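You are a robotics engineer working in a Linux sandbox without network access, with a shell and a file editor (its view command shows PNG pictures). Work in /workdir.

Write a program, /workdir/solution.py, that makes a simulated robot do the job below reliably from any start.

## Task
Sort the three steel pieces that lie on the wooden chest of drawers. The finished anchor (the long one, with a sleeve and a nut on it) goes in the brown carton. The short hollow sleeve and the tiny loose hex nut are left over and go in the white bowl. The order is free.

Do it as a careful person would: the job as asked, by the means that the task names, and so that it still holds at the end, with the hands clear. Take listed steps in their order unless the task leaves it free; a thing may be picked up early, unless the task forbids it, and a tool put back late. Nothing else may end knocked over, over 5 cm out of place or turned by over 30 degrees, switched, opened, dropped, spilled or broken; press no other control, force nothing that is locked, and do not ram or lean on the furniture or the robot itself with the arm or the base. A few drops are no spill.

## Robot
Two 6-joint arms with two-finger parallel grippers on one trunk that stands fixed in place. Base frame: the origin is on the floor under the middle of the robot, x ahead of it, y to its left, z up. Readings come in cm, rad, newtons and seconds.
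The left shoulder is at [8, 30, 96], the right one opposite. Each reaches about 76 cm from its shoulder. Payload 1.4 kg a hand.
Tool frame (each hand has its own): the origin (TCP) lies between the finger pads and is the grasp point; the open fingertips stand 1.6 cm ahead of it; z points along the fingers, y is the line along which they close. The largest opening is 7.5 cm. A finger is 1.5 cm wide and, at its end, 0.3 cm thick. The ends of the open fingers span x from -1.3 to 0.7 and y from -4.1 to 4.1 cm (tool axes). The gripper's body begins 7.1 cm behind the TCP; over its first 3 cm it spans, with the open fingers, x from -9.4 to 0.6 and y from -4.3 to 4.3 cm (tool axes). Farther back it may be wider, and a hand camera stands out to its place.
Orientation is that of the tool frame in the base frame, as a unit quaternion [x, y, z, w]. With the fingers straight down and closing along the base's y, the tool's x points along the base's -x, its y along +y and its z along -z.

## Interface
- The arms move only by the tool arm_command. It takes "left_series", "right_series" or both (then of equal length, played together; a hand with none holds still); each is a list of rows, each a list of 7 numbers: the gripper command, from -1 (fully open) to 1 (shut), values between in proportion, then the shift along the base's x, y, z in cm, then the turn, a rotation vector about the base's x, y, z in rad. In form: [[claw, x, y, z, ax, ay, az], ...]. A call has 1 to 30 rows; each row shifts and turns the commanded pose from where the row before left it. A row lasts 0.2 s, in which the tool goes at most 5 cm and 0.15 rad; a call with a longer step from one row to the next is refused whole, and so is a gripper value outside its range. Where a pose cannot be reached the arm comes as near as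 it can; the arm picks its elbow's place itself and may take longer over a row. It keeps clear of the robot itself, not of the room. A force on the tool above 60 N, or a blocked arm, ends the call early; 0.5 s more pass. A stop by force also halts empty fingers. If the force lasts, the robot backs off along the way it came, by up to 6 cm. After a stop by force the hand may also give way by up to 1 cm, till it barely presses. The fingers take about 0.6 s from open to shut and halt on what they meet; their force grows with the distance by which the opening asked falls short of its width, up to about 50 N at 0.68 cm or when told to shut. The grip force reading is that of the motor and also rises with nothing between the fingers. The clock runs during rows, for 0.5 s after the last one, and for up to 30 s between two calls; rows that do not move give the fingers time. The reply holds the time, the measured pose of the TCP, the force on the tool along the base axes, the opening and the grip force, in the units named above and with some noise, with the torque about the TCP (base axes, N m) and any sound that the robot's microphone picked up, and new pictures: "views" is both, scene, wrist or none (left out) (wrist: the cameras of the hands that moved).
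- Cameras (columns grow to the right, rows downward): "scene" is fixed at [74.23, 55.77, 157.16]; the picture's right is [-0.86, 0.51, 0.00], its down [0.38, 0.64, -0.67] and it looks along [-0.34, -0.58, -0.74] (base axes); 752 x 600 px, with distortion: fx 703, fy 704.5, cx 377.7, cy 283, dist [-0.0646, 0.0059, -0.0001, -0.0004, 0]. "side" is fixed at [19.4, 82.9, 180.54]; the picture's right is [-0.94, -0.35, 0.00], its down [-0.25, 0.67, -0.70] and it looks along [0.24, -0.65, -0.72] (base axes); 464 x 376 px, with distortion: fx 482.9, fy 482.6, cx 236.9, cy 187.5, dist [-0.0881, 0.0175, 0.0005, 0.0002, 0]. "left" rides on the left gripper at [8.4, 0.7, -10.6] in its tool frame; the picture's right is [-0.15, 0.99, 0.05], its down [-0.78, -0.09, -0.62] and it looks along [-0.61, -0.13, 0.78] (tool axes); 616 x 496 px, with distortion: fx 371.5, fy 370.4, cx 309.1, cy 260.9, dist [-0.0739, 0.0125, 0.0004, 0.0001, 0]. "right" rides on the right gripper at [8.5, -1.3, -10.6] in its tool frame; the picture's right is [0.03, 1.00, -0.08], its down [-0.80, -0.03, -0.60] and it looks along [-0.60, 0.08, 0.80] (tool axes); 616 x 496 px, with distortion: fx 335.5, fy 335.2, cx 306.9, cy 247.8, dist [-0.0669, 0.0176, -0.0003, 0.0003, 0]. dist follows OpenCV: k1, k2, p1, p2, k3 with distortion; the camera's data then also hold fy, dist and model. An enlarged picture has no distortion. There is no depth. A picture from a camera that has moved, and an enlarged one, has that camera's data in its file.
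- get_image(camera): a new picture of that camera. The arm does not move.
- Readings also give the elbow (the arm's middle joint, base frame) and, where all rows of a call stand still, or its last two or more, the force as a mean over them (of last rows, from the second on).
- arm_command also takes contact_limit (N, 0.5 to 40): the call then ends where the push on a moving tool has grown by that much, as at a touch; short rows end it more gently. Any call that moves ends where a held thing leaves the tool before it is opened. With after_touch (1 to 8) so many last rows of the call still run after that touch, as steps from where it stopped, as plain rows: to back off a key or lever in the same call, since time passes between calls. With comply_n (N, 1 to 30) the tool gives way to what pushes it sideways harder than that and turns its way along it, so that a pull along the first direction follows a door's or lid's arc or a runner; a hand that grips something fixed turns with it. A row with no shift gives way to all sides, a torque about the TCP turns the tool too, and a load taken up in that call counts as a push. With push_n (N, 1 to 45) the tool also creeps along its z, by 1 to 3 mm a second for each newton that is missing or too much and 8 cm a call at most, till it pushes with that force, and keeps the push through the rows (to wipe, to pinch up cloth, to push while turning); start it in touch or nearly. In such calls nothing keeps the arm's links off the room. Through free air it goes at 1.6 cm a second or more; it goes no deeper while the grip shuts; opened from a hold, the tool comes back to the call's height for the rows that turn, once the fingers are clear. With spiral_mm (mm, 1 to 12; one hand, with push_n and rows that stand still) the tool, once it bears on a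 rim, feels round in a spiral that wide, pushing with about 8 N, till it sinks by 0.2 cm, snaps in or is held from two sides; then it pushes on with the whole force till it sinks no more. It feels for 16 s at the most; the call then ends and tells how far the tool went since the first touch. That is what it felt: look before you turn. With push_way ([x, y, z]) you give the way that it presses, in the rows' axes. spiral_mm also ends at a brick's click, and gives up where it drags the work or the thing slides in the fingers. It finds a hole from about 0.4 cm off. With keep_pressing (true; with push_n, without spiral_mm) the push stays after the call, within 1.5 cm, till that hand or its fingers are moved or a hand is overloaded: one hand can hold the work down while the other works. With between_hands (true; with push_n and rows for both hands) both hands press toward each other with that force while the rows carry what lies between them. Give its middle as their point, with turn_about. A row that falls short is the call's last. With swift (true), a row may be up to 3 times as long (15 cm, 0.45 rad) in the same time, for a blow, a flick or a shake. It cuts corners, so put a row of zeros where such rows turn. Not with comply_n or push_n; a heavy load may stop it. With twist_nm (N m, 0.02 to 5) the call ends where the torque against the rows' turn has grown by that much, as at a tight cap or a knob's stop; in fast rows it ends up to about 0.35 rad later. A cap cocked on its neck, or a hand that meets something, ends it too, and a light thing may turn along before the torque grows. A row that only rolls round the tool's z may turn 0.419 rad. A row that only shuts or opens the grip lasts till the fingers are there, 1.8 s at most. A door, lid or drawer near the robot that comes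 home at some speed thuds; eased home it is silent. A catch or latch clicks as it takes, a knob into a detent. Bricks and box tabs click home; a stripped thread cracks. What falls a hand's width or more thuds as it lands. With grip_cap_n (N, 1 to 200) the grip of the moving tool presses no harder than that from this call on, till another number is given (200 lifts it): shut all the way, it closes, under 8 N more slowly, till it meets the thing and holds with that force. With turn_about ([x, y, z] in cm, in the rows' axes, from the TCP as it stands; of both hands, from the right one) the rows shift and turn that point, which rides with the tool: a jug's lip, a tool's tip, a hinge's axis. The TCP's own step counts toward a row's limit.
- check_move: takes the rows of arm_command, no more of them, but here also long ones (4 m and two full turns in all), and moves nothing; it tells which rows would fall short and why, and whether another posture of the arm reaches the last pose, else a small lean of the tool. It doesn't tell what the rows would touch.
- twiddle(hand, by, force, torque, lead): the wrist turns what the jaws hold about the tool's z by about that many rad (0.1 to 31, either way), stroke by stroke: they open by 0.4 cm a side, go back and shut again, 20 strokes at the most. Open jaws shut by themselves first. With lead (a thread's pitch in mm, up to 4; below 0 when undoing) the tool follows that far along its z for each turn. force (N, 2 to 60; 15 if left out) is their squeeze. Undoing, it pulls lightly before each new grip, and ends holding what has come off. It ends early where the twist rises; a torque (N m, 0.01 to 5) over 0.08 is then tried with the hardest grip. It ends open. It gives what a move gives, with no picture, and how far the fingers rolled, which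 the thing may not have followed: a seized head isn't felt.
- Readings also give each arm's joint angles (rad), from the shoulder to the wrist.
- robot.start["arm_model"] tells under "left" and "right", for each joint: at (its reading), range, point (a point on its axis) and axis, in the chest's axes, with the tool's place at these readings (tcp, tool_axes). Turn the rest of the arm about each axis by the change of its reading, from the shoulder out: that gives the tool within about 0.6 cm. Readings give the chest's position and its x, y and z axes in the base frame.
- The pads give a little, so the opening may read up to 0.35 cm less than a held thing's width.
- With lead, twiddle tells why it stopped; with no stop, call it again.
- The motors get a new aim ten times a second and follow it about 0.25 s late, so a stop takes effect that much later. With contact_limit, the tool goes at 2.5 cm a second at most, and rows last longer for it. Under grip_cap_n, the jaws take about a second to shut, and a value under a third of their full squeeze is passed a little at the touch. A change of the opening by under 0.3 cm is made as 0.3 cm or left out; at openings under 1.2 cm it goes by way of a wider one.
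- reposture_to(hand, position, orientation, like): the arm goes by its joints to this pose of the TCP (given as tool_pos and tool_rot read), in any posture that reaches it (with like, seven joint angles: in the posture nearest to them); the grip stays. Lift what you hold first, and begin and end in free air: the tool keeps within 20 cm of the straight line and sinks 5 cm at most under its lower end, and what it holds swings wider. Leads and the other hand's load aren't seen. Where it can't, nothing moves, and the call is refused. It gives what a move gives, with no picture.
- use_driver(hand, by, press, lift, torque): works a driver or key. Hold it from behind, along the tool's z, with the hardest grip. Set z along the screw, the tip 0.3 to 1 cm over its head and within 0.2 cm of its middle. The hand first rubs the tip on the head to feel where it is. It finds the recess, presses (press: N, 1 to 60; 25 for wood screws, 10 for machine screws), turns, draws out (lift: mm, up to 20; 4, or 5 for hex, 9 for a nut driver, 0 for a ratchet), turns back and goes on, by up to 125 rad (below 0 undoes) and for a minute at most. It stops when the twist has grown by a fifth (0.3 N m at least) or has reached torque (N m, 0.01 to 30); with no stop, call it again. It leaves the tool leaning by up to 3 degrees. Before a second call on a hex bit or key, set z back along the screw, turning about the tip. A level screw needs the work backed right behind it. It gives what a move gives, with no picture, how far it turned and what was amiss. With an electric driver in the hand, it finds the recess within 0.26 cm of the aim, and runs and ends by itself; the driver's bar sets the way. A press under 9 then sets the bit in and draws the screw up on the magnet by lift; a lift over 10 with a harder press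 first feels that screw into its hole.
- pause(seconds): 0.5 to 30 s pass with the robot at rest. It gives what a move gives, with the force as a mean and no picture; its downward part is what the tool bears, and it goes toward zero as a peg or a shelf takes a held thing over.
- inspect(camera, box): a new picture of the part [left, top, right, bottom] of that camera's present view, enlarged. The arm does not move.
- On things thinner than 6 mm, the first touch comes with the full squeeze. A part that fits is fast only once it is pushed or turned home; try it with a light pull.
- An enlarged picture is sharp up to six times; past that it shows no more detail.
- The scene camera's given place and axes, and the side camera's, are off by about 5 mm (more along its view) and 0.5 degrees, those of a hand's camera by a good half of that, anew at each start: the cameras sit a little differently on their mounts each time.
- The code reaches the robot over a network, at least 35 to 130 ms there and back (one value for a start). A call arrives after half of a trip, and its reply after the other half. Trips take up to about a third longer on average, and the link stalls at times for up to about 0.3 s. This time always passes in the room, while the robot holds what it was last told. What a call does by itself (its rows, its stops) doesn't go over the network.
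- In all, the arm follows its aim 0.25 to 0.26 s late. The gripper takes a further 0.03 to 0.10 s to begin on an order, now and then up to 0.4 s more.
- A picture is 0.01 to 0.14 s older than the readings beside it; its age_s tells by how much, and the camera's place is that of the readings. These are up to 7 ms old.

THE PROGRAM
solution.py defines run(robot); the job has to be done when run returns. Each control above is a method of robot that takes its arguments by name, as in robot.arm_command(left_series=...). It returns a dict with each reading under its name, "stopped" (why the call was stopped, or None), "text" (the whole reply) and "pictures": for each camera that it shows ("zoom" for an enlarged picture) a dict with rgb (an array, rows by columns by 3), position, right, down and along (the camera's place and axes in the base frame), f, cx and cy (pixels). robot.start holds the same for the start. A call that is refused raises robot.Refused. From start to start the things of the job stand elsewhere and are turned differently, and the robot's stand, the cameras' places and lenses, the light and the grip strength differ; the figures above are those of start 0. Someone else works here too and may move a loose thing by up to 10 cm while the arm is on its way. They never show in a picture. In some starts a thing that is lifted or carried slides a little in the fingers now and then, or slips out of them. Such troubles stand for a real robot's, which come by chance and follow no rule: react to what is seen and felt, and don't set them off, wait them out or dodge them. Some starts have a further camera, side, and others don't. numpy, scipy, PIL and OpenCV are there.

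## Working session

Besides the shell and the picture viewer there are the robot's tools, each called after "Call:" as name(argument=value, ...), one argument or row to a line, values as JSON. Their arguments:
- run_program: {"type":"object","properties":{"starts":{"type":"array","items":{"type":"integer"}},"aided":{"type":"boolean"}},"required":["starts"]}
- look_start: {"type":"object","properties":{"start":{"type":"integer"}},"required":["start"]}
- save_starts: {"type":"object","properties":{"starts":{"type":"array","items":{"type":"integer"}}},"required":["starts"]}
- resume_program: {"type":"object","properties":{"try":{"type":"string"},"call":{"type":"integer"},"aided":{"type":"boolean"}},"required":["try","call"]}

Start 0 reads:
time_s: 0.0
left_tool_pos: [30.67, 30.04, 88.48]
left_tool_rot: [-0.001, 1.0, -0.003, 0.003]
left_ft_force: [0.5, 1.3, 0.0]
left_torque: [-0.03, -0.01, -0.01]
left_grip_width: 7.49
left_finger_force: 0.1
left_joint angles: [-0.005, 0.138, 0.0, 2.065, 0.934, 1.566, -0.003]
left_elbow: [11.62, 30.01, 122.18]
right_tool_pos: [39.64, -30.3, 88.41]
right_tool_rot: [0.001, 1.0, -0.004, -0.001]
right_ft_force: [-0.8, -0.1, -0.8]
right_torque: [-0.03, 0.01, 0.01]
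right_grip_width: 7.49
right_finger_force: 0.2
right_joint angles: [-0.005, 0.468, 0.0, 1.63, 1.047, 1.578, -0.003]
right_elbow: [19.9, -30.1, 119.59]
chest position: [0.0, 0.03, 95.99]
chest axes: [[1.0, 0.0, 0.0], [0.0, 1.0, 0.0], [0.0, 0.0, 1.0]]
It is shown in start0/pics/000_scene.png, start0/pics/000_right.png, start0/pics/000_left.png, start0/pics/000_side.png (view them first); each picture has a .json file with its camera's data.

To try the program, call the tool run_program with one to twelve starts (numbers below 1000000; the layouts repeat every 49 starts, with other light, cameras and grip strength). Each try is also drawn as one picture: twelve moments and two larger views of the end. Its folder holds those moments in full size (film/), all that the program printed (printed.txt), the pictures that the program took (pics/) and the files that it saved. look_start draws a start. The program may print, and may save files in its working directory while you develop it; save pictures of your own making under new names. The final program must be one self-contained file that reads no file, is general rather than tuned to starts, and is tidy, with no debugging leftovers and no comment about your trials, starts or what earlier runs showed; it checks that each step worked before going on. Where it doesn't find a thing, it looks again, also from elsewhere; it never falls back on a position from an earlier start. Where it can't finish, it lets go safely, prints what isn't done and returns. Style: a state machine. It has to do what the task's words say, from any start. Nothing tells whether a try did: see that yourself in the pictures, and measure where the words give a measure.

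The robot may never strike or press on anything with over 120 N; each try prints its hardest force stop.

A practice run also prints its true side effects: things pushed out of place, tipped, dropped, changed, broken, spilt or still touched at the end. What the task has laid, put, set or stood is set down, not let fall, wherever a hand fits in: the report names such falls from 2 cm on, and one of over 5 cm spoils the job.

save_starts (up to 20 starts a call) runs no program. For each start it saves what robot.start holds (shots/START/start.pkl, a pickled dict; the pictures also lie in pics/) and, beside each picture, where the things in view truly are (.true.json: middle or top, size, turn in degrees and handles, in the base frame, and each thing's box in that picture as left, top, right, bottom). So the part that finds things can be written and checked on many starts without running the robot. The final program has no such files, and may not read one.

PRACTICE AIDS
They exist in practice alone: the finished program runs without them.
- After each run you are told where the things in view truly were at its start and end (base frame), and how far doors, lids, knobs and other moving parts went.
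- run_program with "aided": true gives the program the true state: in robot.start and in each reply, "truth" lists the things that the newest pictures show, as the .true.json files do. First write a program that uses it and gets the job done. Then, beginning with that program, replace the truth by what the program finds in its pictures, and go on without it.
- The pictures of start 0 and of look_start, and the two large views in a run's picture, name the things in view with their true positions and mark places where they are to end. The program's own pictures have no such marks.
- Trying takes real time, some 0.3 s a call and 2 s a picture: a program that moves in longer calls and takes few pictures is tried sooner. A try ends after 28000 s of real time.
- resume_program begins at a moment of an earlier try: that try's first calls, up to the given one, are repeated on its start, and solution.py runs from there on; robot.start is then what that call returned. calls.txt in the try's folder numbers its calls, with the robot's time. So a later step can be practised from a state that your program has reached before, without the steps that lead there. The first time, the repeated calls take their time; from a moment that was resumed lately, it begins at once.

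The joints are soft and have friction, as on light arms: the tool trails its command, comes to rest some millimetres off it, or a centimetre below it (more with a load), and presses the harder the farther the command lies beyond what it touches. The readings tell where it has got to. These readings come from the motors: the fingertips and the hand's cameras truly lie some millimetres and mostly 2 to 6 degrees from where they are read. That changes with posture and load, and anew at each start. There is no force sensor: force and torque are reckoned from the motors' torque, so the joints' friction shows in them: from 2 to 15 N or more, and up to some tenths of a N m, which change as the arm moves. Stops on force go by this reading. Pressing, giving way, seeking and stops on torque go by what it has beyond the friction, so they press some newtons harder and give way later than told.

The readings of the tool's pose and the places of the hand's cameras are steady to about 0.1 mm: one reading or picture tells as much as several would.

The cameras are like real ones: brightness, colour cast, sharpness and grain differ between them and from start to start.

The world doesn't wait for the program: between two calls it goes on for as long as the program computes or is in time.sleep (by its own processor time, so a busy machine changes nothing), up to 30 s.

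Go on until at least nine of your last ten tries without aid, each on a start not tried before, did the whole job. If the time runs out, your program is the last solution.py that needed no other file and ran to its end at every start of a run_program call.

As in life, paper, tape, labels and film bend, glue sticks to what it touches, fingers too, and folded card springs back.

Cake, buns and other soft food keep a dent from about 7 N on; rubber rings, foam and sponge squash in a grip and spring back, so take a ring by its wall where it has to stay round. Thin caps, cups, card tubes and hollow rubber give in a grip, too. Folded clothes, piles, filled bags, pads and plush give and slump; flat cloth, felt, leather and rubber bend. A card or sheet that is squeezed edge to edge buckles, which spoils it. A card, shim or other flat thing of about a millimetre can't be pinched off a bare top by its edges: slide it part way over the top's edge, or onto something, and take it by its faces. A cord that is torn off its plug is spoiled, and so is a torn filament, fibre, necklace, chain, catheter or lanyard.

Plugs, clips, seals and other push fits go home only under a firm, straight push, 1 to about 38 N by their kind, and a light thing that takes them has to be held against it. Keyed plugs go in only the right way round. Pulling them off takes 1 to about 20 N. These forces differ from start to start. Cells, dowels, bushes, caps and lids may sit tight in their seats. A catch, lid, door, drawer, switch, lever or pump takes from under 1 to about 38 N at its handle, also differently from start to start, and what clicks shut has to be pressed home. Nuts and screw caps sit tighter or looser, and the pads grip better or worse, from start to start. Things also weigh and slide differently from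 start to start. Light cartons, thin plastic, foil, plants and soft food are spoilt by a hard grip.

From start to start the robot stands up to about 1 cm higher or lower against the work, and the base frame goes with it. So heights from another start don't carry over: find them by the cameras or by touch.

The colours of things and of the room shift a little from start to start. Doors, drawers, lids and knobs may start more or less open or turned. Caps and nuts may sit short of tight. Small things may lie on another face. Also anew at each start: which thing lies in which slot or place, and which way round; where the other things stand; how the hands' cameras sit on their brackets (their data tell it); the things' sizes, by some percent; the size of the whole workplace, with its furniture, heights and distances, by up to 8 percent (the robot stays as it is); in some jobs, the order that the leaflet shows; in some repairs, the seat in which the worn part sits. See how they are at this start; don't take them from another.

```bash
cd /workdir; ls -laR . | head -50; cat start0/pics/*.json; nproc; python3 -V
```

```text
.:
total 16
drwxr-xr-x  4 agent agent 4096 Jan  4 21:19 .
drwxr-xr-x 22 root  root  4096 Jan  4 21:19 ..
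drwxr-xr-x  2 agent agent 4096 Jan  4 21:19 pics
drwxr-xr-x  3 agent agent 4096 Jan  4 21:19 start0

./pics:
total 8
drwxr-xr-x 2 agent agent 4096 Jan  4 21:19 .
drwxr-xr-x 4 agent agent 4096 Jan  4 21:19 ..

./start0:
total 12
drwxr-xr-x 3 agent agent 4096 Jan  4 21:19 .
drwxr-xr-x 4 agent agent 4096 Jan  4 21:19 ..
drwxr-xr-x 2 agent agent 4096 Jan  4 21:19 pics

./start0/pics:
total 1612
drwxr-xr-x 2 agent agent   4096 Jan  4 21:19 .
drwxr-xr-x 3 agent agent   4096 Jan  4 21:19 ..
-rw-r--r-- 1 agent agent    273 Jan  1  1970 000_left.json
-rw-r--r-- 1 agent agent 388639 Jan  1  1970 000_left.png
-rw-r--r-- 1 agent agent    273 Jan  1  1970 000_right.json
-rw-r--r-- 1 agent agent 336477 Jan  1  1970 000_right.png
-rw-r--r-- 1 agent agent    275 Jan  1  1970 000_scene.json
-rw-r--r-- 1 agent agent 620008 Jan  1  1970 000_scene.png
-rw-r--r-- 1 agent agent    272 Jan  1  1970 000_side.json
-rw-r--r-- 1 agent agent 270890 Jan  1  1970 000_side.png
{"position": [22.2, 30.71, 99.08], "right": [0.1468, 0.9879, -0.0509], "down": [0.7762, -0.0832, 0.6249], "along": [0.6132, -0.1313, -0.779], "f": 371.5, "cx": 309.1, "cy": 260.9, "fy": 370.4, "dist": [-0.0739, 0.0125, 0.0004, 0.0001, 0], "model": "radial", "age_s": 0.041}{"position": [31.14, -31.46, 99.14], "right": [-0.0261, 0.9971, 0.072], "down": [0.8033, -0.022, 0.5952], "along": [0.595, 0.0734, -0.8004], "f": 335.5, "cx": 306.9, "cy": 247.8, "fy": 335.2, "dist": [-0.0669, 0.0176, -0.0003, 0.0003, 0], "model": "radial", "age_s": 0.027}{"position": [74.23, 55.77, 157.16], "right": [-0.8621, 0.5068, 0.0], "down": [0.3762, 0.6399, -0.6701], "along": [-0.3396, -0.5777, -0.7423], "f": 703.0, "cx": 377.7, "cy": 283.0, "fy": 704.5, "dist": [-0.0646, 0.0059, -0.0001, -0.0004, 0], "model": "radial", "age_s": 0.03}{"position": [19.4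, 82.9, 180.54], "right": [-0.9383, -0.3458, 0.0], "down": [-0.2484, 0.674, -0.6957], "along": [0.2406, -0.6528, -0.7183], "f": 482.9, "cx": 236.9, "cy": 187.5, "fy": 482.6, "dist": [-0.0881, 0.0175, 0.0005, 0.0002, 0], "model": "radial", "age_s": 0.023}2
Python 3.13.15
```

View /workdir/start0/pics/000_scene.png

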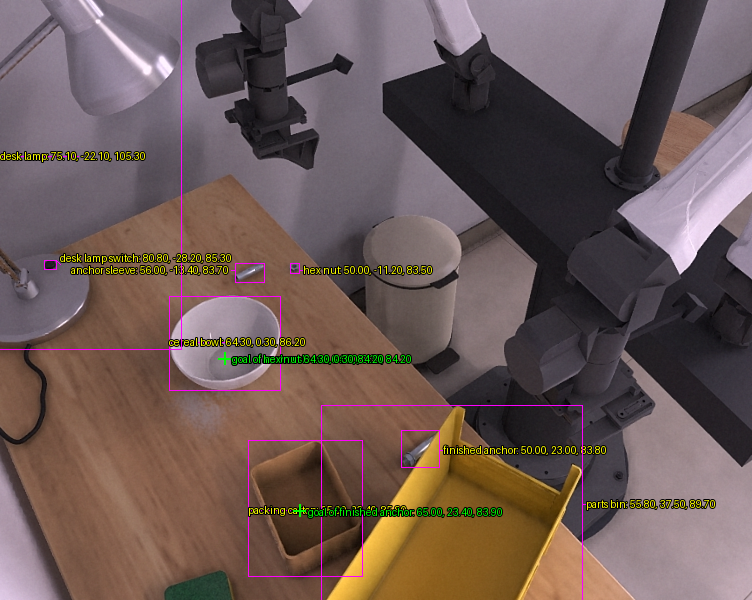

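View /workdir/start0/pics/000_right.png

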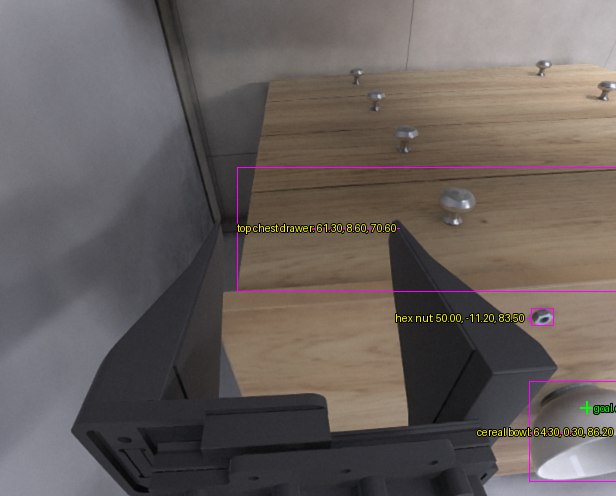

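View /workdir/start0/pics/000_left.png

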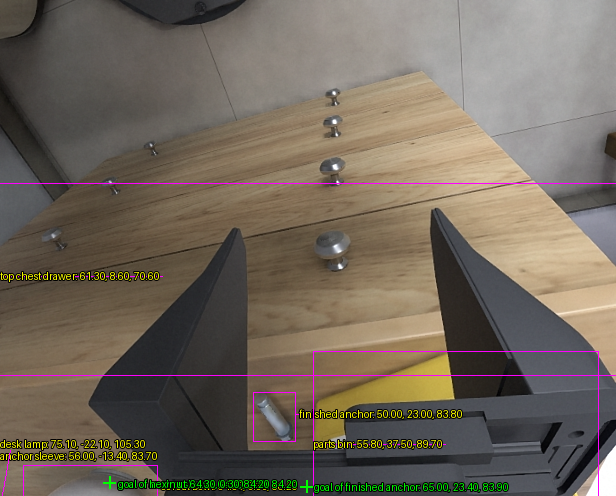

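View /workdir/start0/pics/000_side.png

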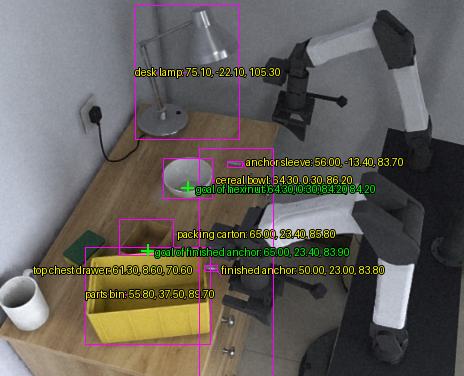

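Call:
save_starts(
  starts=[0,1,2,3,4,5,6,7,8,9,10,11,12,13,14,15,16,17,18,19],
)

```text
shots/0: start.pkl, pics/000_scene.true.json, pics/000_right.true.json, pics/000_left.true.json, pics/000_side.true.json
shots/1: start.pkl, pics/000_scene.true.json, pics/000_right.true.json, pics/000_left.true.json, pics/000_side.true.json
shots/2: start.pkl, pics/000_scene.true.json, pics/000_right.true.json, pics/000_left.true.json, pics/000_side.true.json
shots/3: start.pkl, pics/000_scene.true.json, pics/000_right.true.json, pics/000_left.true.json, pics/000_side.true.json
shots/4: start.pkl, pics/000_scene.true.json, pics/000_right.true.json, pics/000_left.true.json, pics/000_side.true.json
shots/5: start.pkl, pics/000_scene.true.json, pics/000_right.true.json, pics/000_left.true.json, pics/000_side.true.json
shots/6: start.pkl, pics/000_scene.true.json, pics/000_right.true.json, pics/000_left.true.json, pics/000_side.true.json
shots/7: start.pkl, pics/000_scene.true.json, pics/000_right.true.json, pics/000_left.true.json, pics/000_side.true.json
shots/8: start.pkl, pics/000_scene.true.json, pics/000_right.true.json, pics/000_left.true.json, pics/000_side.true.json
shots/9: start.pkl, pics/000_scene.true.json, pics/000_right.true.json, pics/000_left.true.json, pics/000_side.true.json
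shots/10: start.pkl, pics/000_scene.true.json, pics/000_right.true.json, pics/000_left.true.json, pics/000_side.true.json
shots/11: start.pkl, pics/000_scene.true.json, pics/000_right.true.json, pics/000_left.true.json, pics/000_side.true.json
shots/12: start.pkl, pics/000_scene.true.json, pics/000_right.true.json, pics/000_left.true.json, pics/000_side.true.json
shots/13: start.pkl, pics/000_scene.true.json, pics/000_right.true.json, pics/000_left.true.json, pics/000_side.true.json
shots/14: start.pkl, pics/000_scene.true.json, pics/000_right.true.json, pics/000_left.true.json, pics/000_side.true.json
shots/15: start.pkl, pics/000_scene.true.json, pics/000_right.true.json, pics/000_left.true.json, pics/000_side.true.json
shots/16: start.pkl, pics/000_scene.true.json, pics/000_right.true.json, pics/000_left.true.json, pics/000_side.true.json
shots/17: start.pkl, pics/000_scene.true.json, pics/000_right.true.json, pics/000_left.true.json, pics/000_side.true.json
shots/18: start.pkl, pics/000_scene.true.json, pics/000_right.true.json, pics/000_left.true.json, pics/000_side.true.json
shots/19: start.pkl, pics/000_scene.true.json, pics/000_right.true.json, pics/000_left.true.json, pics/000_side.true.json
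```

```bash
cd /workdir; ls shots/1 shots/1/pics; cat shots/1/pics/000_scene.true.json; python3 -c "
import pickle
s=pickle.load(open('shots/1/start.pkl','rb'))
for k,v in s.items():
    if k=='pictures':
        for c,p in v.items(): print(c,{a:(b if a!='rgb' else (b.shape,b.dtype)) for a,b in p.items()})
    else: print(k,repr(v))
"; pip list 2>/dev/null; free -g; which gcc g++ cc
```

```text
shots/1:
pics
start.pkl

shots/1/pics:
000_left.json
000_left.png
000_left.true.json
000_right.json
000_right.png
000_right.true.json
000_scene.json
000_scene.png
000_scene.true.json
000_side.json
000_side.png
000_side.true.json
{"time_s": 0.0, "things": [{"name": "finished anchor", "centre": [44.4, 12.7, 92.5], "size": [1.7, 1.7, 6.6], "yaw": -94.0, "tilt": 88, "foot_top_z": [91.3, 93.8], "box": [395, 258, 439, 270]}, {"name": "packing carton", "centre": [63.2, 10.7, 94.5], "size": [11.8, 8.9, 5.4], "yaw": -116.0, "tilt": 0, "foot_top_z": [91.8, 97.3], "box": [497, 230, 590, 327]}, {"name": "anchor sleeve", "centre": [43.9, -27.6, 92.4], "size": [1.2, 1.2, 4.4], "yaw": -94.0, "tilt": 90, "foot_top_z": [91.6, 93.3], "box": [365, 511, 403, 528]}, {"name": "cereal bowl", "centre": [52.8, -13.6, 95.5], "size": [16.9, 16.7, 7.4], "yaw": 66.0, "tilt": 0, "foot_top_z": [91.8, 99.2], "box": [402, 344, 536, 411]}, {"name": "hex nut", "centre": [38.7, -21.6, 92.1], "size": [1.6, 1.4, 0.6], "yaw": -102.0, "tilt": 0, "foot_top_z": [91.8, 92.5], "box": [343, 464, 355, 477]}, {"name": "parts bin", "centre": [52.7, 30.1, 98.1], "size": [15.1, 24.2, 12.5], "yaw": -92.0, "tilt": 0, "foot_top_z": [91.8, 104.4], "handles": [[40.9, 30.5, 98.3]], "box": [399, 93, 565, 230]}, {"name": "desk lamp", "centre": [62.7, -40.5, 115.9], "size": [18.0, 39.5, 48.2], "yaw": -114.0, "tilt": 0, "foot_top_z": [91.8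, 140.0], "box": [386, 378, 758, 624]}]}stopped None
text 'time_s: 0.0\nleft_tool_pos: [30.74, 29.78, 103.3]\nleft_tool_rot: [0.006, 1.0, -0.003, 0.005]\nleft_ft_force: [-0.1, -0.3, 0.3]\nleft_torque: [0.01, -0.03, 0.02]\nleft_grip_width: 7.5\nleft_finger_force: 0.0\nleft_joint angles: [0.005, 0.084, 0.0, 1.525, 1.522, 1.564, -0.005]\nleft_elbow: [10.2, 29.99, 122.29]\nright_tool_pos: [23.63, -46.3, 103.4]\nright_tool_rot: [0.003, 1.0, -0.005, -0.002]\nright_ft_force: [-0.3, 0.5, -1.0]\nright_torque: [-0.02, 0.03, 0.01]\nright_grip_width: 7.5\nright_finger_force: 0.0\nright_joint angles: [-0.632, 0.024, 0.0, 1.587, 1.529, 1.58, -0.627]\nright_elbow: [8.1, -31.59, 122.4]\nchest position: [0.01, 0.02, 95.98]\nchest axes: [[1.0, 0.0, 0.0], [0.0, 1.0, 0.0], [0.0, 0.0, 1.0]]'
time_s 0.0
left_tool_pos [30.74, 29.78, 103.3]
left_tool_rot [0.006, 1.0, -0.003, 0.005]
left_ft_force [-0.1, -0.3, 0.3]
left_torque [0.01, -0.03, 0.02]
left_grip_width 7.5
left_finger_force 0.0
left_joint angles [0.005, 0.084, 0.0, 1.525, 1.522, 1.564, -0.005]
left_elbow [10.2, 29.99, 122.29]
right_tool_pos [23.63, -46.3, 103.4]
right_tool_rot [0.003, 1.0, -0.005, -0.002]
right_ft_force [-0.3, 0.5, -1.0]
right_torque [-0.02, 0.03, 0.01]
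right_grip_width 7.5
right_finger_force 0.0
right_joint angles [-0.632, 0.024, 0.0, 1.587, 1.529, 1.58, -0.627]
right_elbow [8.1, -31.59, 122.4]
chest position [0.01, 0.02, 95.98]
chest axes [[1.0, 0.0, 0.0], [0.0, 1.0, 0.0], [0.0, 0.0, 1.0]]
scene {'position': array([ 45.19, -60.31, 182.57]), 'right': array([0.9925, 0.122 , 0.    ]), 'down': array([ 0.0986, -0.8021, -0.589 ]), 'along': array([-0.0718,  0.5846, -0.8082]), 'f': 755.9, 'cx': 359.3, 'cy': 303.2, 'fy': 757.8, 'dist': array([-0.0849,  0.0212,  0.0003,  0.0002,  0.    ]), 'model': 'radial', 'age_s': 0.03, 'rgb': ((600, 752, 3), dtype('uint8'))}
right {'position': array([ 14.82, -46.47, 114.42]), 'right': array([-0.1433,  0.9883, -0.0534]), 'down': array([0.7492, 0.1436, 0.6465]), 'along': array([ 0.6467,  0.0526, -0.7609]), 'f': 332.8, 'cx': 294.5, 'cy': 244.9, 'fy': 332.7, 'dist': array([-0.0797,  0.0259,  0.0005, -0.0005,  0.    ]), 'model': 'radial', 'age_s': 0.031, 'rgb': ((496, 616, 3), dtype('uint8'))}
left {'position': array([ 22.03,  30.46, 114.01]), 'right': array([0.128 , 0.988 , 0.0867]), 'down': array([ 0.7366, -0.1533,  0.6588]), 'along': array([ 0.6642, -0.0205, -0.7474]), 'f': 399.3, 'cx': 291.7, 'cy': 251.1, 'fy': 399.4, 'dist': array([-0.0377,  0.0275, -0.0006,  0.0003,  0.    ]), 'model': 'radial', 'age_s': 0.022, 'rgb': ((496, 616, 3), dtype('uint8'))}
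side {'position': array([ 63.87,  58.67, 210.88]), 'right': array([-0.9238,  0.383 ,  0.    ]), 'down': array([ 0.324 ,  0.7816, -0.533 ]), 'along': array([-0.2041, -0.4924, -0.8461]), 'f': 468.7, 'cx': 229.4, 'cy': 194.5, 'fy': 469.0, 'dist': array([-0.0266,  0.007 , -0.0002,  0.0003,  0.    ]), 'model': 'radial', 'age_s': 0.045, 'rgb': ((376, 464, 3), dtype('uint8'))}
arm_model {'left': {'at': [0.00593, 0.08308, 0.0, 1.52577, 1.52263, 1.56416, -0.00541], 'range': [[-2.58309, 3.01942], [-1.53589, 2.05949], [0.0, 0.0], [0.03491, 3.05433], [-1.53589, 1.53589], [0.03491, 3.10669], [-2.05949, 2.05949]], 'point': [[6.0, 30.0, -4.09], [8.0, 29.99, 0.0], [8.0, 29.99, 0.0], [10.19, 29.97, 26.31], [34.9, 29.83, 31.37], [38.93, 29.81, 24.01], [35.01, 29.81, 20.44]], 'axis': [[0.0, 0.0, -1.0], [0.0059, 1.0, 0.0], [0.0, 0.0, 0.0], [0.0059, 1.0, 0.0], [0.0059, 1.0, 0.0], [0.9999, -0.0059, 0.0101], [-0.01, 0.0067, 0.9999]], 'slides': [False, False, False, False, False, False, False], 'tcp': [30.74, 29.77, 7.3], 'tool_axes': [[-0.9999, 0.0114, -0.0101], [0.0114, 0.9999, -0.0066], [0.01, -0.0067, -0.9999]]}, 'right': {'at': [-0.63181, 0.02426, 0.0, 1.58581, 1.52856, 1.58022, -0.62657], 'range': [[-2.58309, 3.01942], [-1.53589, 2.05949], [0.0, 0.0], [0.03491, 3.05433], [-1.53589, 1.53589], [0.03491, 3.10669], [-2.05949, 2.05949]], 'point': [[6.0, -30.0, -4.09], [7.62, -31.18, 0.0], [7.62, -31.18, 0.0], [8.13, -31.56, 26.39], [28.08, -46.15, 31.43], [31.28, -48.5, 24.04], [28.08, -46.2, 20.5]], 'axis': [[0.0, 0.0, 1.0], [0.5905, 0.807, 0.0], [0.0, 0.0, 0.0], [0.5905, 0.807, 0.0], [0.5905, 0.807, 0.0], [-0.807, 0.5905, -0.0031], [-0.0031, -0.0094, -1.0]], 'slides': [False, False, False, False, False, False, False], 'tcp': [23.64, -46.3, 7.41], 'tool_axes': [[-1.0, 0.0053, 0.003], [0.0052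, 0.9999, -0.0094], [-0.0031, -0.0094, -1.0]]}}
               total        used        free      shared  buff/cache   available
Mem:               3           0           3           0           0           3
Swap:              0           0           0which: no gcc in (/usr/local/sbin:/usr/local/bin:/usr/sbin:/usr/bin:/sbin:/bin)
which: no g++ in (/usr/local/sbin:/usr/local/bin:/usr/sbin:/usr/bin:/sbin:/bin)
which: no cc in (/usr/local/sbin:/usr/local/bin:/usr/sbin:/usr/bin:/sbin:/bin)
```

Call:
save_starts(
  starts=[20,21,22,23,24,25,26,27,28,29,30,31,32,33,34,35,36],
)

```text
shots/20: start.pkl, pics/000_scene.true.json, pics/000_right.true.json, pics/000_left.true.json, pics/000_side.true.json
shots/21: start.pkl, pics/000_scene.true.json, pics/000_right.true.json, pics/000_left.true.json, pics/000_side.true.json
shots/22: start.pkl, pics/000_scene.true.json, pics/000_right.true.json, pics/000_left.true.json, pics/000_side.true.json
shots/23: start.pkl, pics/000_scene.true.json, pics/000_right.true.json, pics/000_left.true.json, pics/000_side.true.json
shots/24: start.pkl, pics/000_scene.true.json, pics/000_right.true.json, pics/000_left.true.json, pics/000_side.true.json
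shots/25: start.pkl, pics/000_scene.true.json, pics/000_right.true.json, pics/000_left.true.json, pics/000_side.true.json
shots/26: start.pkl, pics/000_scene.true.json, pics/000_right.true.json, pics/000_left.true.json, pics/000_side.true.json
shots/27: start.pkl, pics/000_scene.true.json, pics/000_right.true.json, pics/000_left.true.json, pics/000_side.true.json
shots/28: start.pkl, pics/000_scene.true.json, pics/000_right.true.json, pics/000_left.true.json, pics/000_side.true.json
shots/29: start.pkl, pics/000_scene.true.json, pics/000_right.true.json, pics/000_left.true.json, pics/000_side.true.json
shots/30: start.pkl, pics/000_scene.true.json, pics/000_right.true.json, pics/000_left.true.json, pics/000_side.true.json
shots/31: start.pkl, pics/000_scene.true.json, pics/000_right.true.json, pics/000_left.true.json, pics/000_side.true.json
shots/32: start.pkl, pics/000_scene.true.json, pics/000_right.true.json, pics/000_left.true.json, pics/000_side.true.json
shots/33: start.pkl, pics/000_scene.true.json, pics/000_right.true.json, pics/000_left.true.json, pics/000_side.true.json
shots/34: start.pkl, pics/000_scene.true.json, pics/000_right.true.json, pics/000_left.true.json, pics/000_side.true.json
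shots/35: start.pkl, pics/000_scene.true.json, pics/000_right.true.json, pics/000_left.true.json, pics/000_side.true.json
shots/36: start.pkl, pics/000_scene.true.json, pics/000_right.true.json, pics/000_left.true.json, pics/000_side.true.json
```

```bash
cd /workdir; python3 -c "
import numpy, scipy, cv2, PIL; print(numpy.__version__, scipy.__version__, cv2.__version__, PIL.__version__)
import pkgutil; print([m.name for m in pkgutil.iter_modules() if 'site-packages' in str(m.module_finder)])
print([a for a in dir(cv2) if a in ('ml','dnn','ximgproc','optflow')])
"
mkdir -p dev; cat > dev/mont.py <<'E'
import sys,pickle,cv2,numpy as np
cam=sys.argv[1]; ids=[int(a) for a in sys.argv[2:]]
ims=[]
for i in ids:
    s=pickle.load(open(f'shots/{i}/start.pkl','rb'))
    if cam not in s['pictures']: continue
    im=s['pictures'][cam]['rgb'][:,:,::-1].copy()
    im=cv2.resize(im,(640,510),interpolation=cv2.INTER_AREA)
    cv2.putText(im,str(i),(5,25),0,0.9,(0,0,255),2)
    ims.append(im)
while len(ims)%3: ims.append(ims[0]*0)
cv2.imwrite('dev/m.png',np.vstack([np.hstack(ims[i:i+3]) for i in range(0,len(ims),3)]))
E
python3 dev/mont.py scene 1 2 3 4 5 6 7 8 9; cp dev/m.png dev/m1.png;python3 dev/mont.py scene 10 11 12 13 14 15 16 17 18; cp dev/m.png dev/m2.png; python3 dev/mont.py scene 19 20 21 22 23 24 25 26 27; cp dev/m.png dev/m3.png; python3 dev/mont.py scene 28 29 30 31 32 33 34 35 36; cp dev/m.png dev/m4.png
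```

```text
2.3.5 1.16.1 4.12.0 12.3.0
['OpenGL', 'PIL', 'absl', 'etils', 'fsspec', 'glfw', 'importlib_resources', 'mujoco', 'numpy', 'scipy', 'typing_extensions', 'zipp']
['dnn', 'ml']
```

```bash
cd /workdir; ls dev shots
```

```text
dev:
m.png
m1.png
m2.png
m3.png
m4.png
mont.py

shots:
0
1
10
11
12
13
14
15
16
17
18
19
2
20
21
22
23
24
25
26
27
28
29
3
30
31
32
33
34
35
36
4
5
6
7
8
9
```

View /workdir/dev/m1.png

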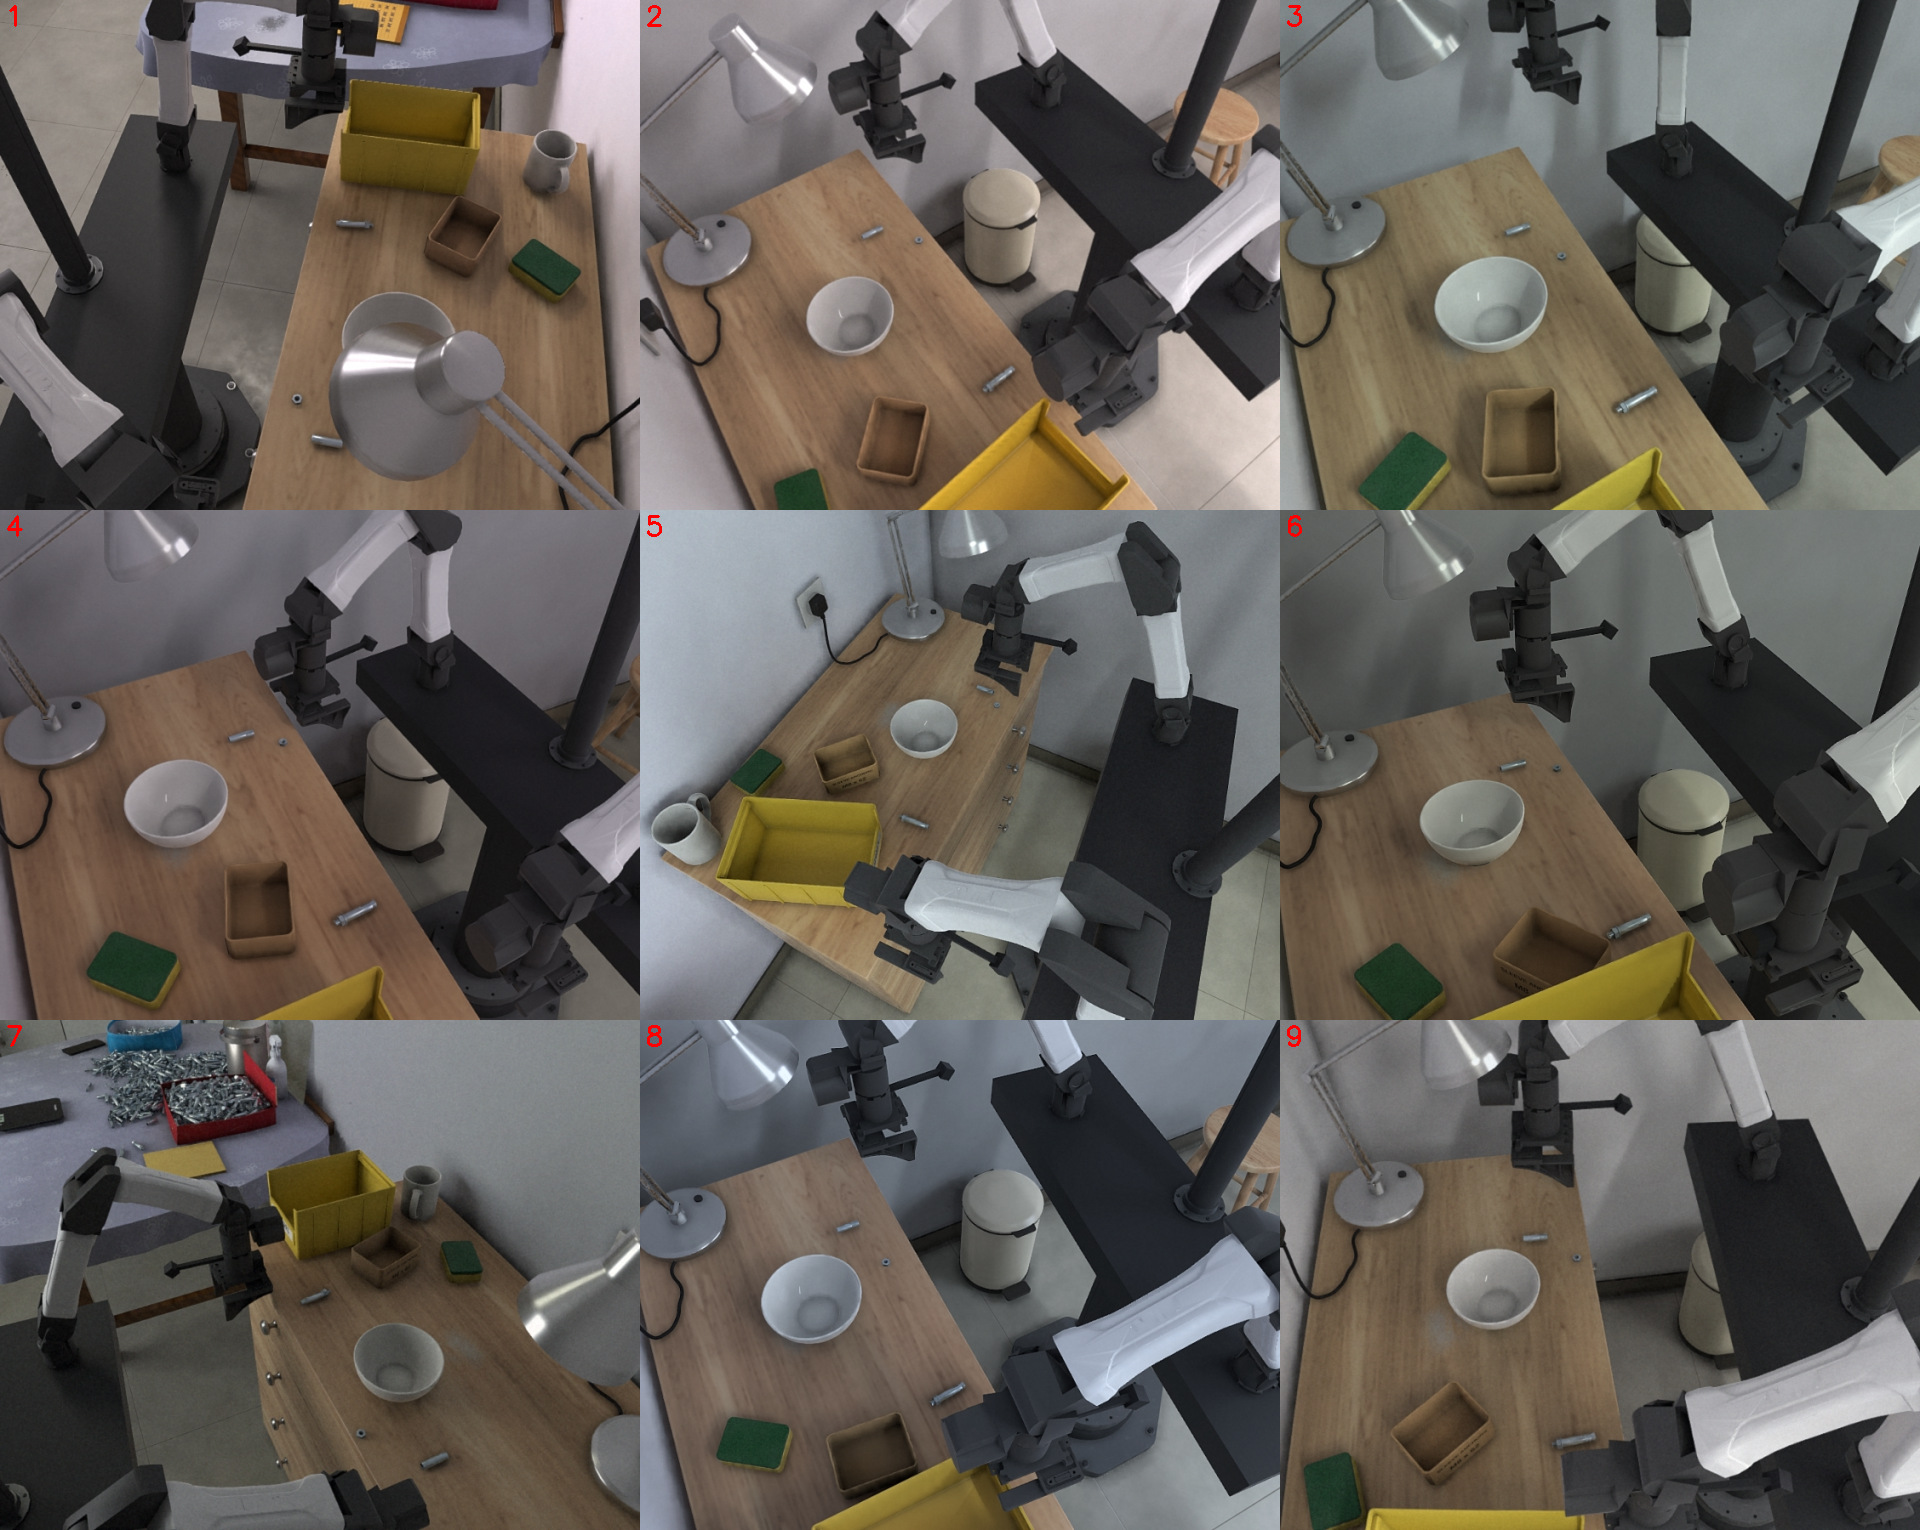

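View /workdir/dev/m2.png

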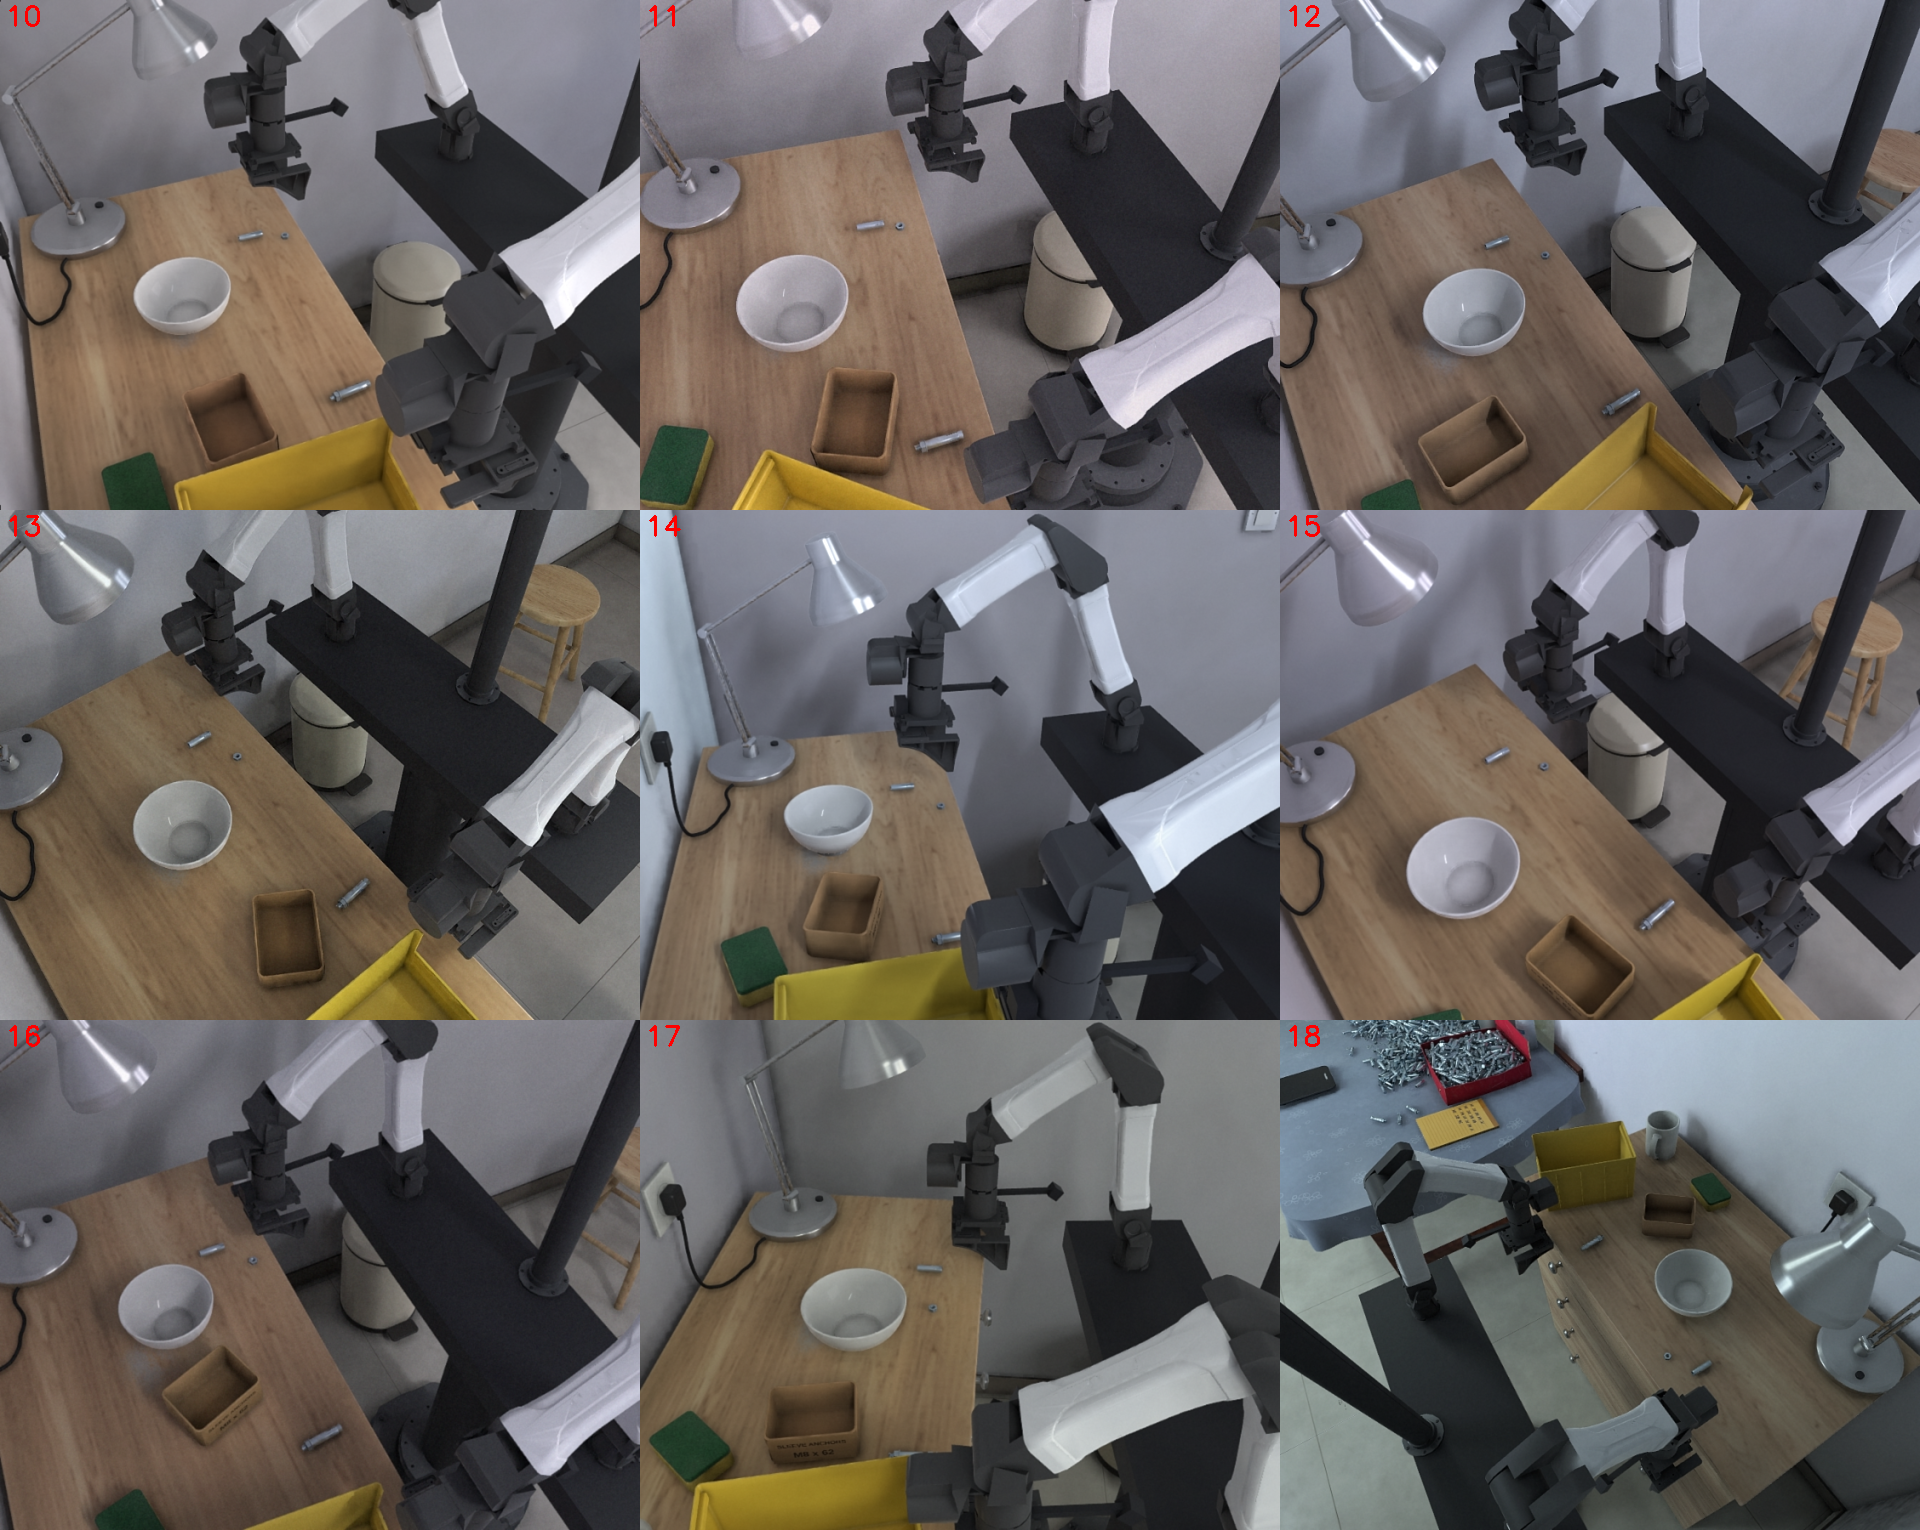

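```bash
cd /workdir; cat > dev/tab.py <<'E'
import json,glob,pickle,numpy as np
def truth(i):
    T={}
    for f in glob.glob(f'/workdir/shots/{i}/pics/*.true.json'):
        for t in json.load(open(f))['things']: T[t['name']]=t
    return T
if __name__=='__main__':
  names=set()
  for i in range(37):
    T=truth(i); names|=set(T)
    s=pickle.load(open(f'shots/{i}/start.pkl','rb'))
    def f(n,sz=False):
        if n not in T: return '-'
        t=T[n]; return f"{t['centre'][0]:.0f},{t['centre'][1]:.0f} y{t['yaw']:.0f}"+(f" t{t['tilt']}" if sz else '')
    print(i,'z',T['cereal bowl']['foot_top_z'][0],'A',f('finished anchor'),'|C',f('packing carton'),'|S',f('anchor sleeve',1),'|N',f('hex nut',1),'|B',f('cereal bowl'),'|bin',f('parts bin'),'|L',f('desk lamp'),'|D',f('top chest drawer'), 'side' in s['pictures'], np.round(s['left_tool_pos']).astype(int),np.round(s['right_tool_pos']).astype(int))
  print(names)
  for n in names:
    a=np.array([truth(i)[n]['size'] for i in range(37) if n in truth(i)]); print(n,a.min(0),a.max(0),a.mean(0).round(2))
E
python3 dev/tab.py
```

```text
Traceback (most recent call last):
  File "/workdir/dev/tab.py", line 15, in <module>
    print(i,'z',T['cereal bowl']['foot_top_z'][0],'A',f('finished anchor'),'|C',f('packing carton'),'|S',f('anchor sleeve',1),'|N',f('hex nut',1),'|B',f('cereal bowl'),'|bin',f('parts bin'),'|L',f('desk lamp'),'|D',f('top chest drawer'), 'side' in s['pictures'], np.round(s['left_tool_pos']).astype(int),np.round(s['right_tool_pos']).astype(int))
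                                                                                                                                                                                                                       ~^^^^^^^^^^^^^^^^^^^^
  File "/workdir/dev/tab.py", line 14, in f
    t=T[n]; return f"{t['centre'][0]:.0f},{t['centre'][1]:.0f} y{t['yaw']:.0f}"+(f" t{t['tilt']}" if sz else '')
                                                                 ~^^^^^^^
KeyError: 'yaw'
```

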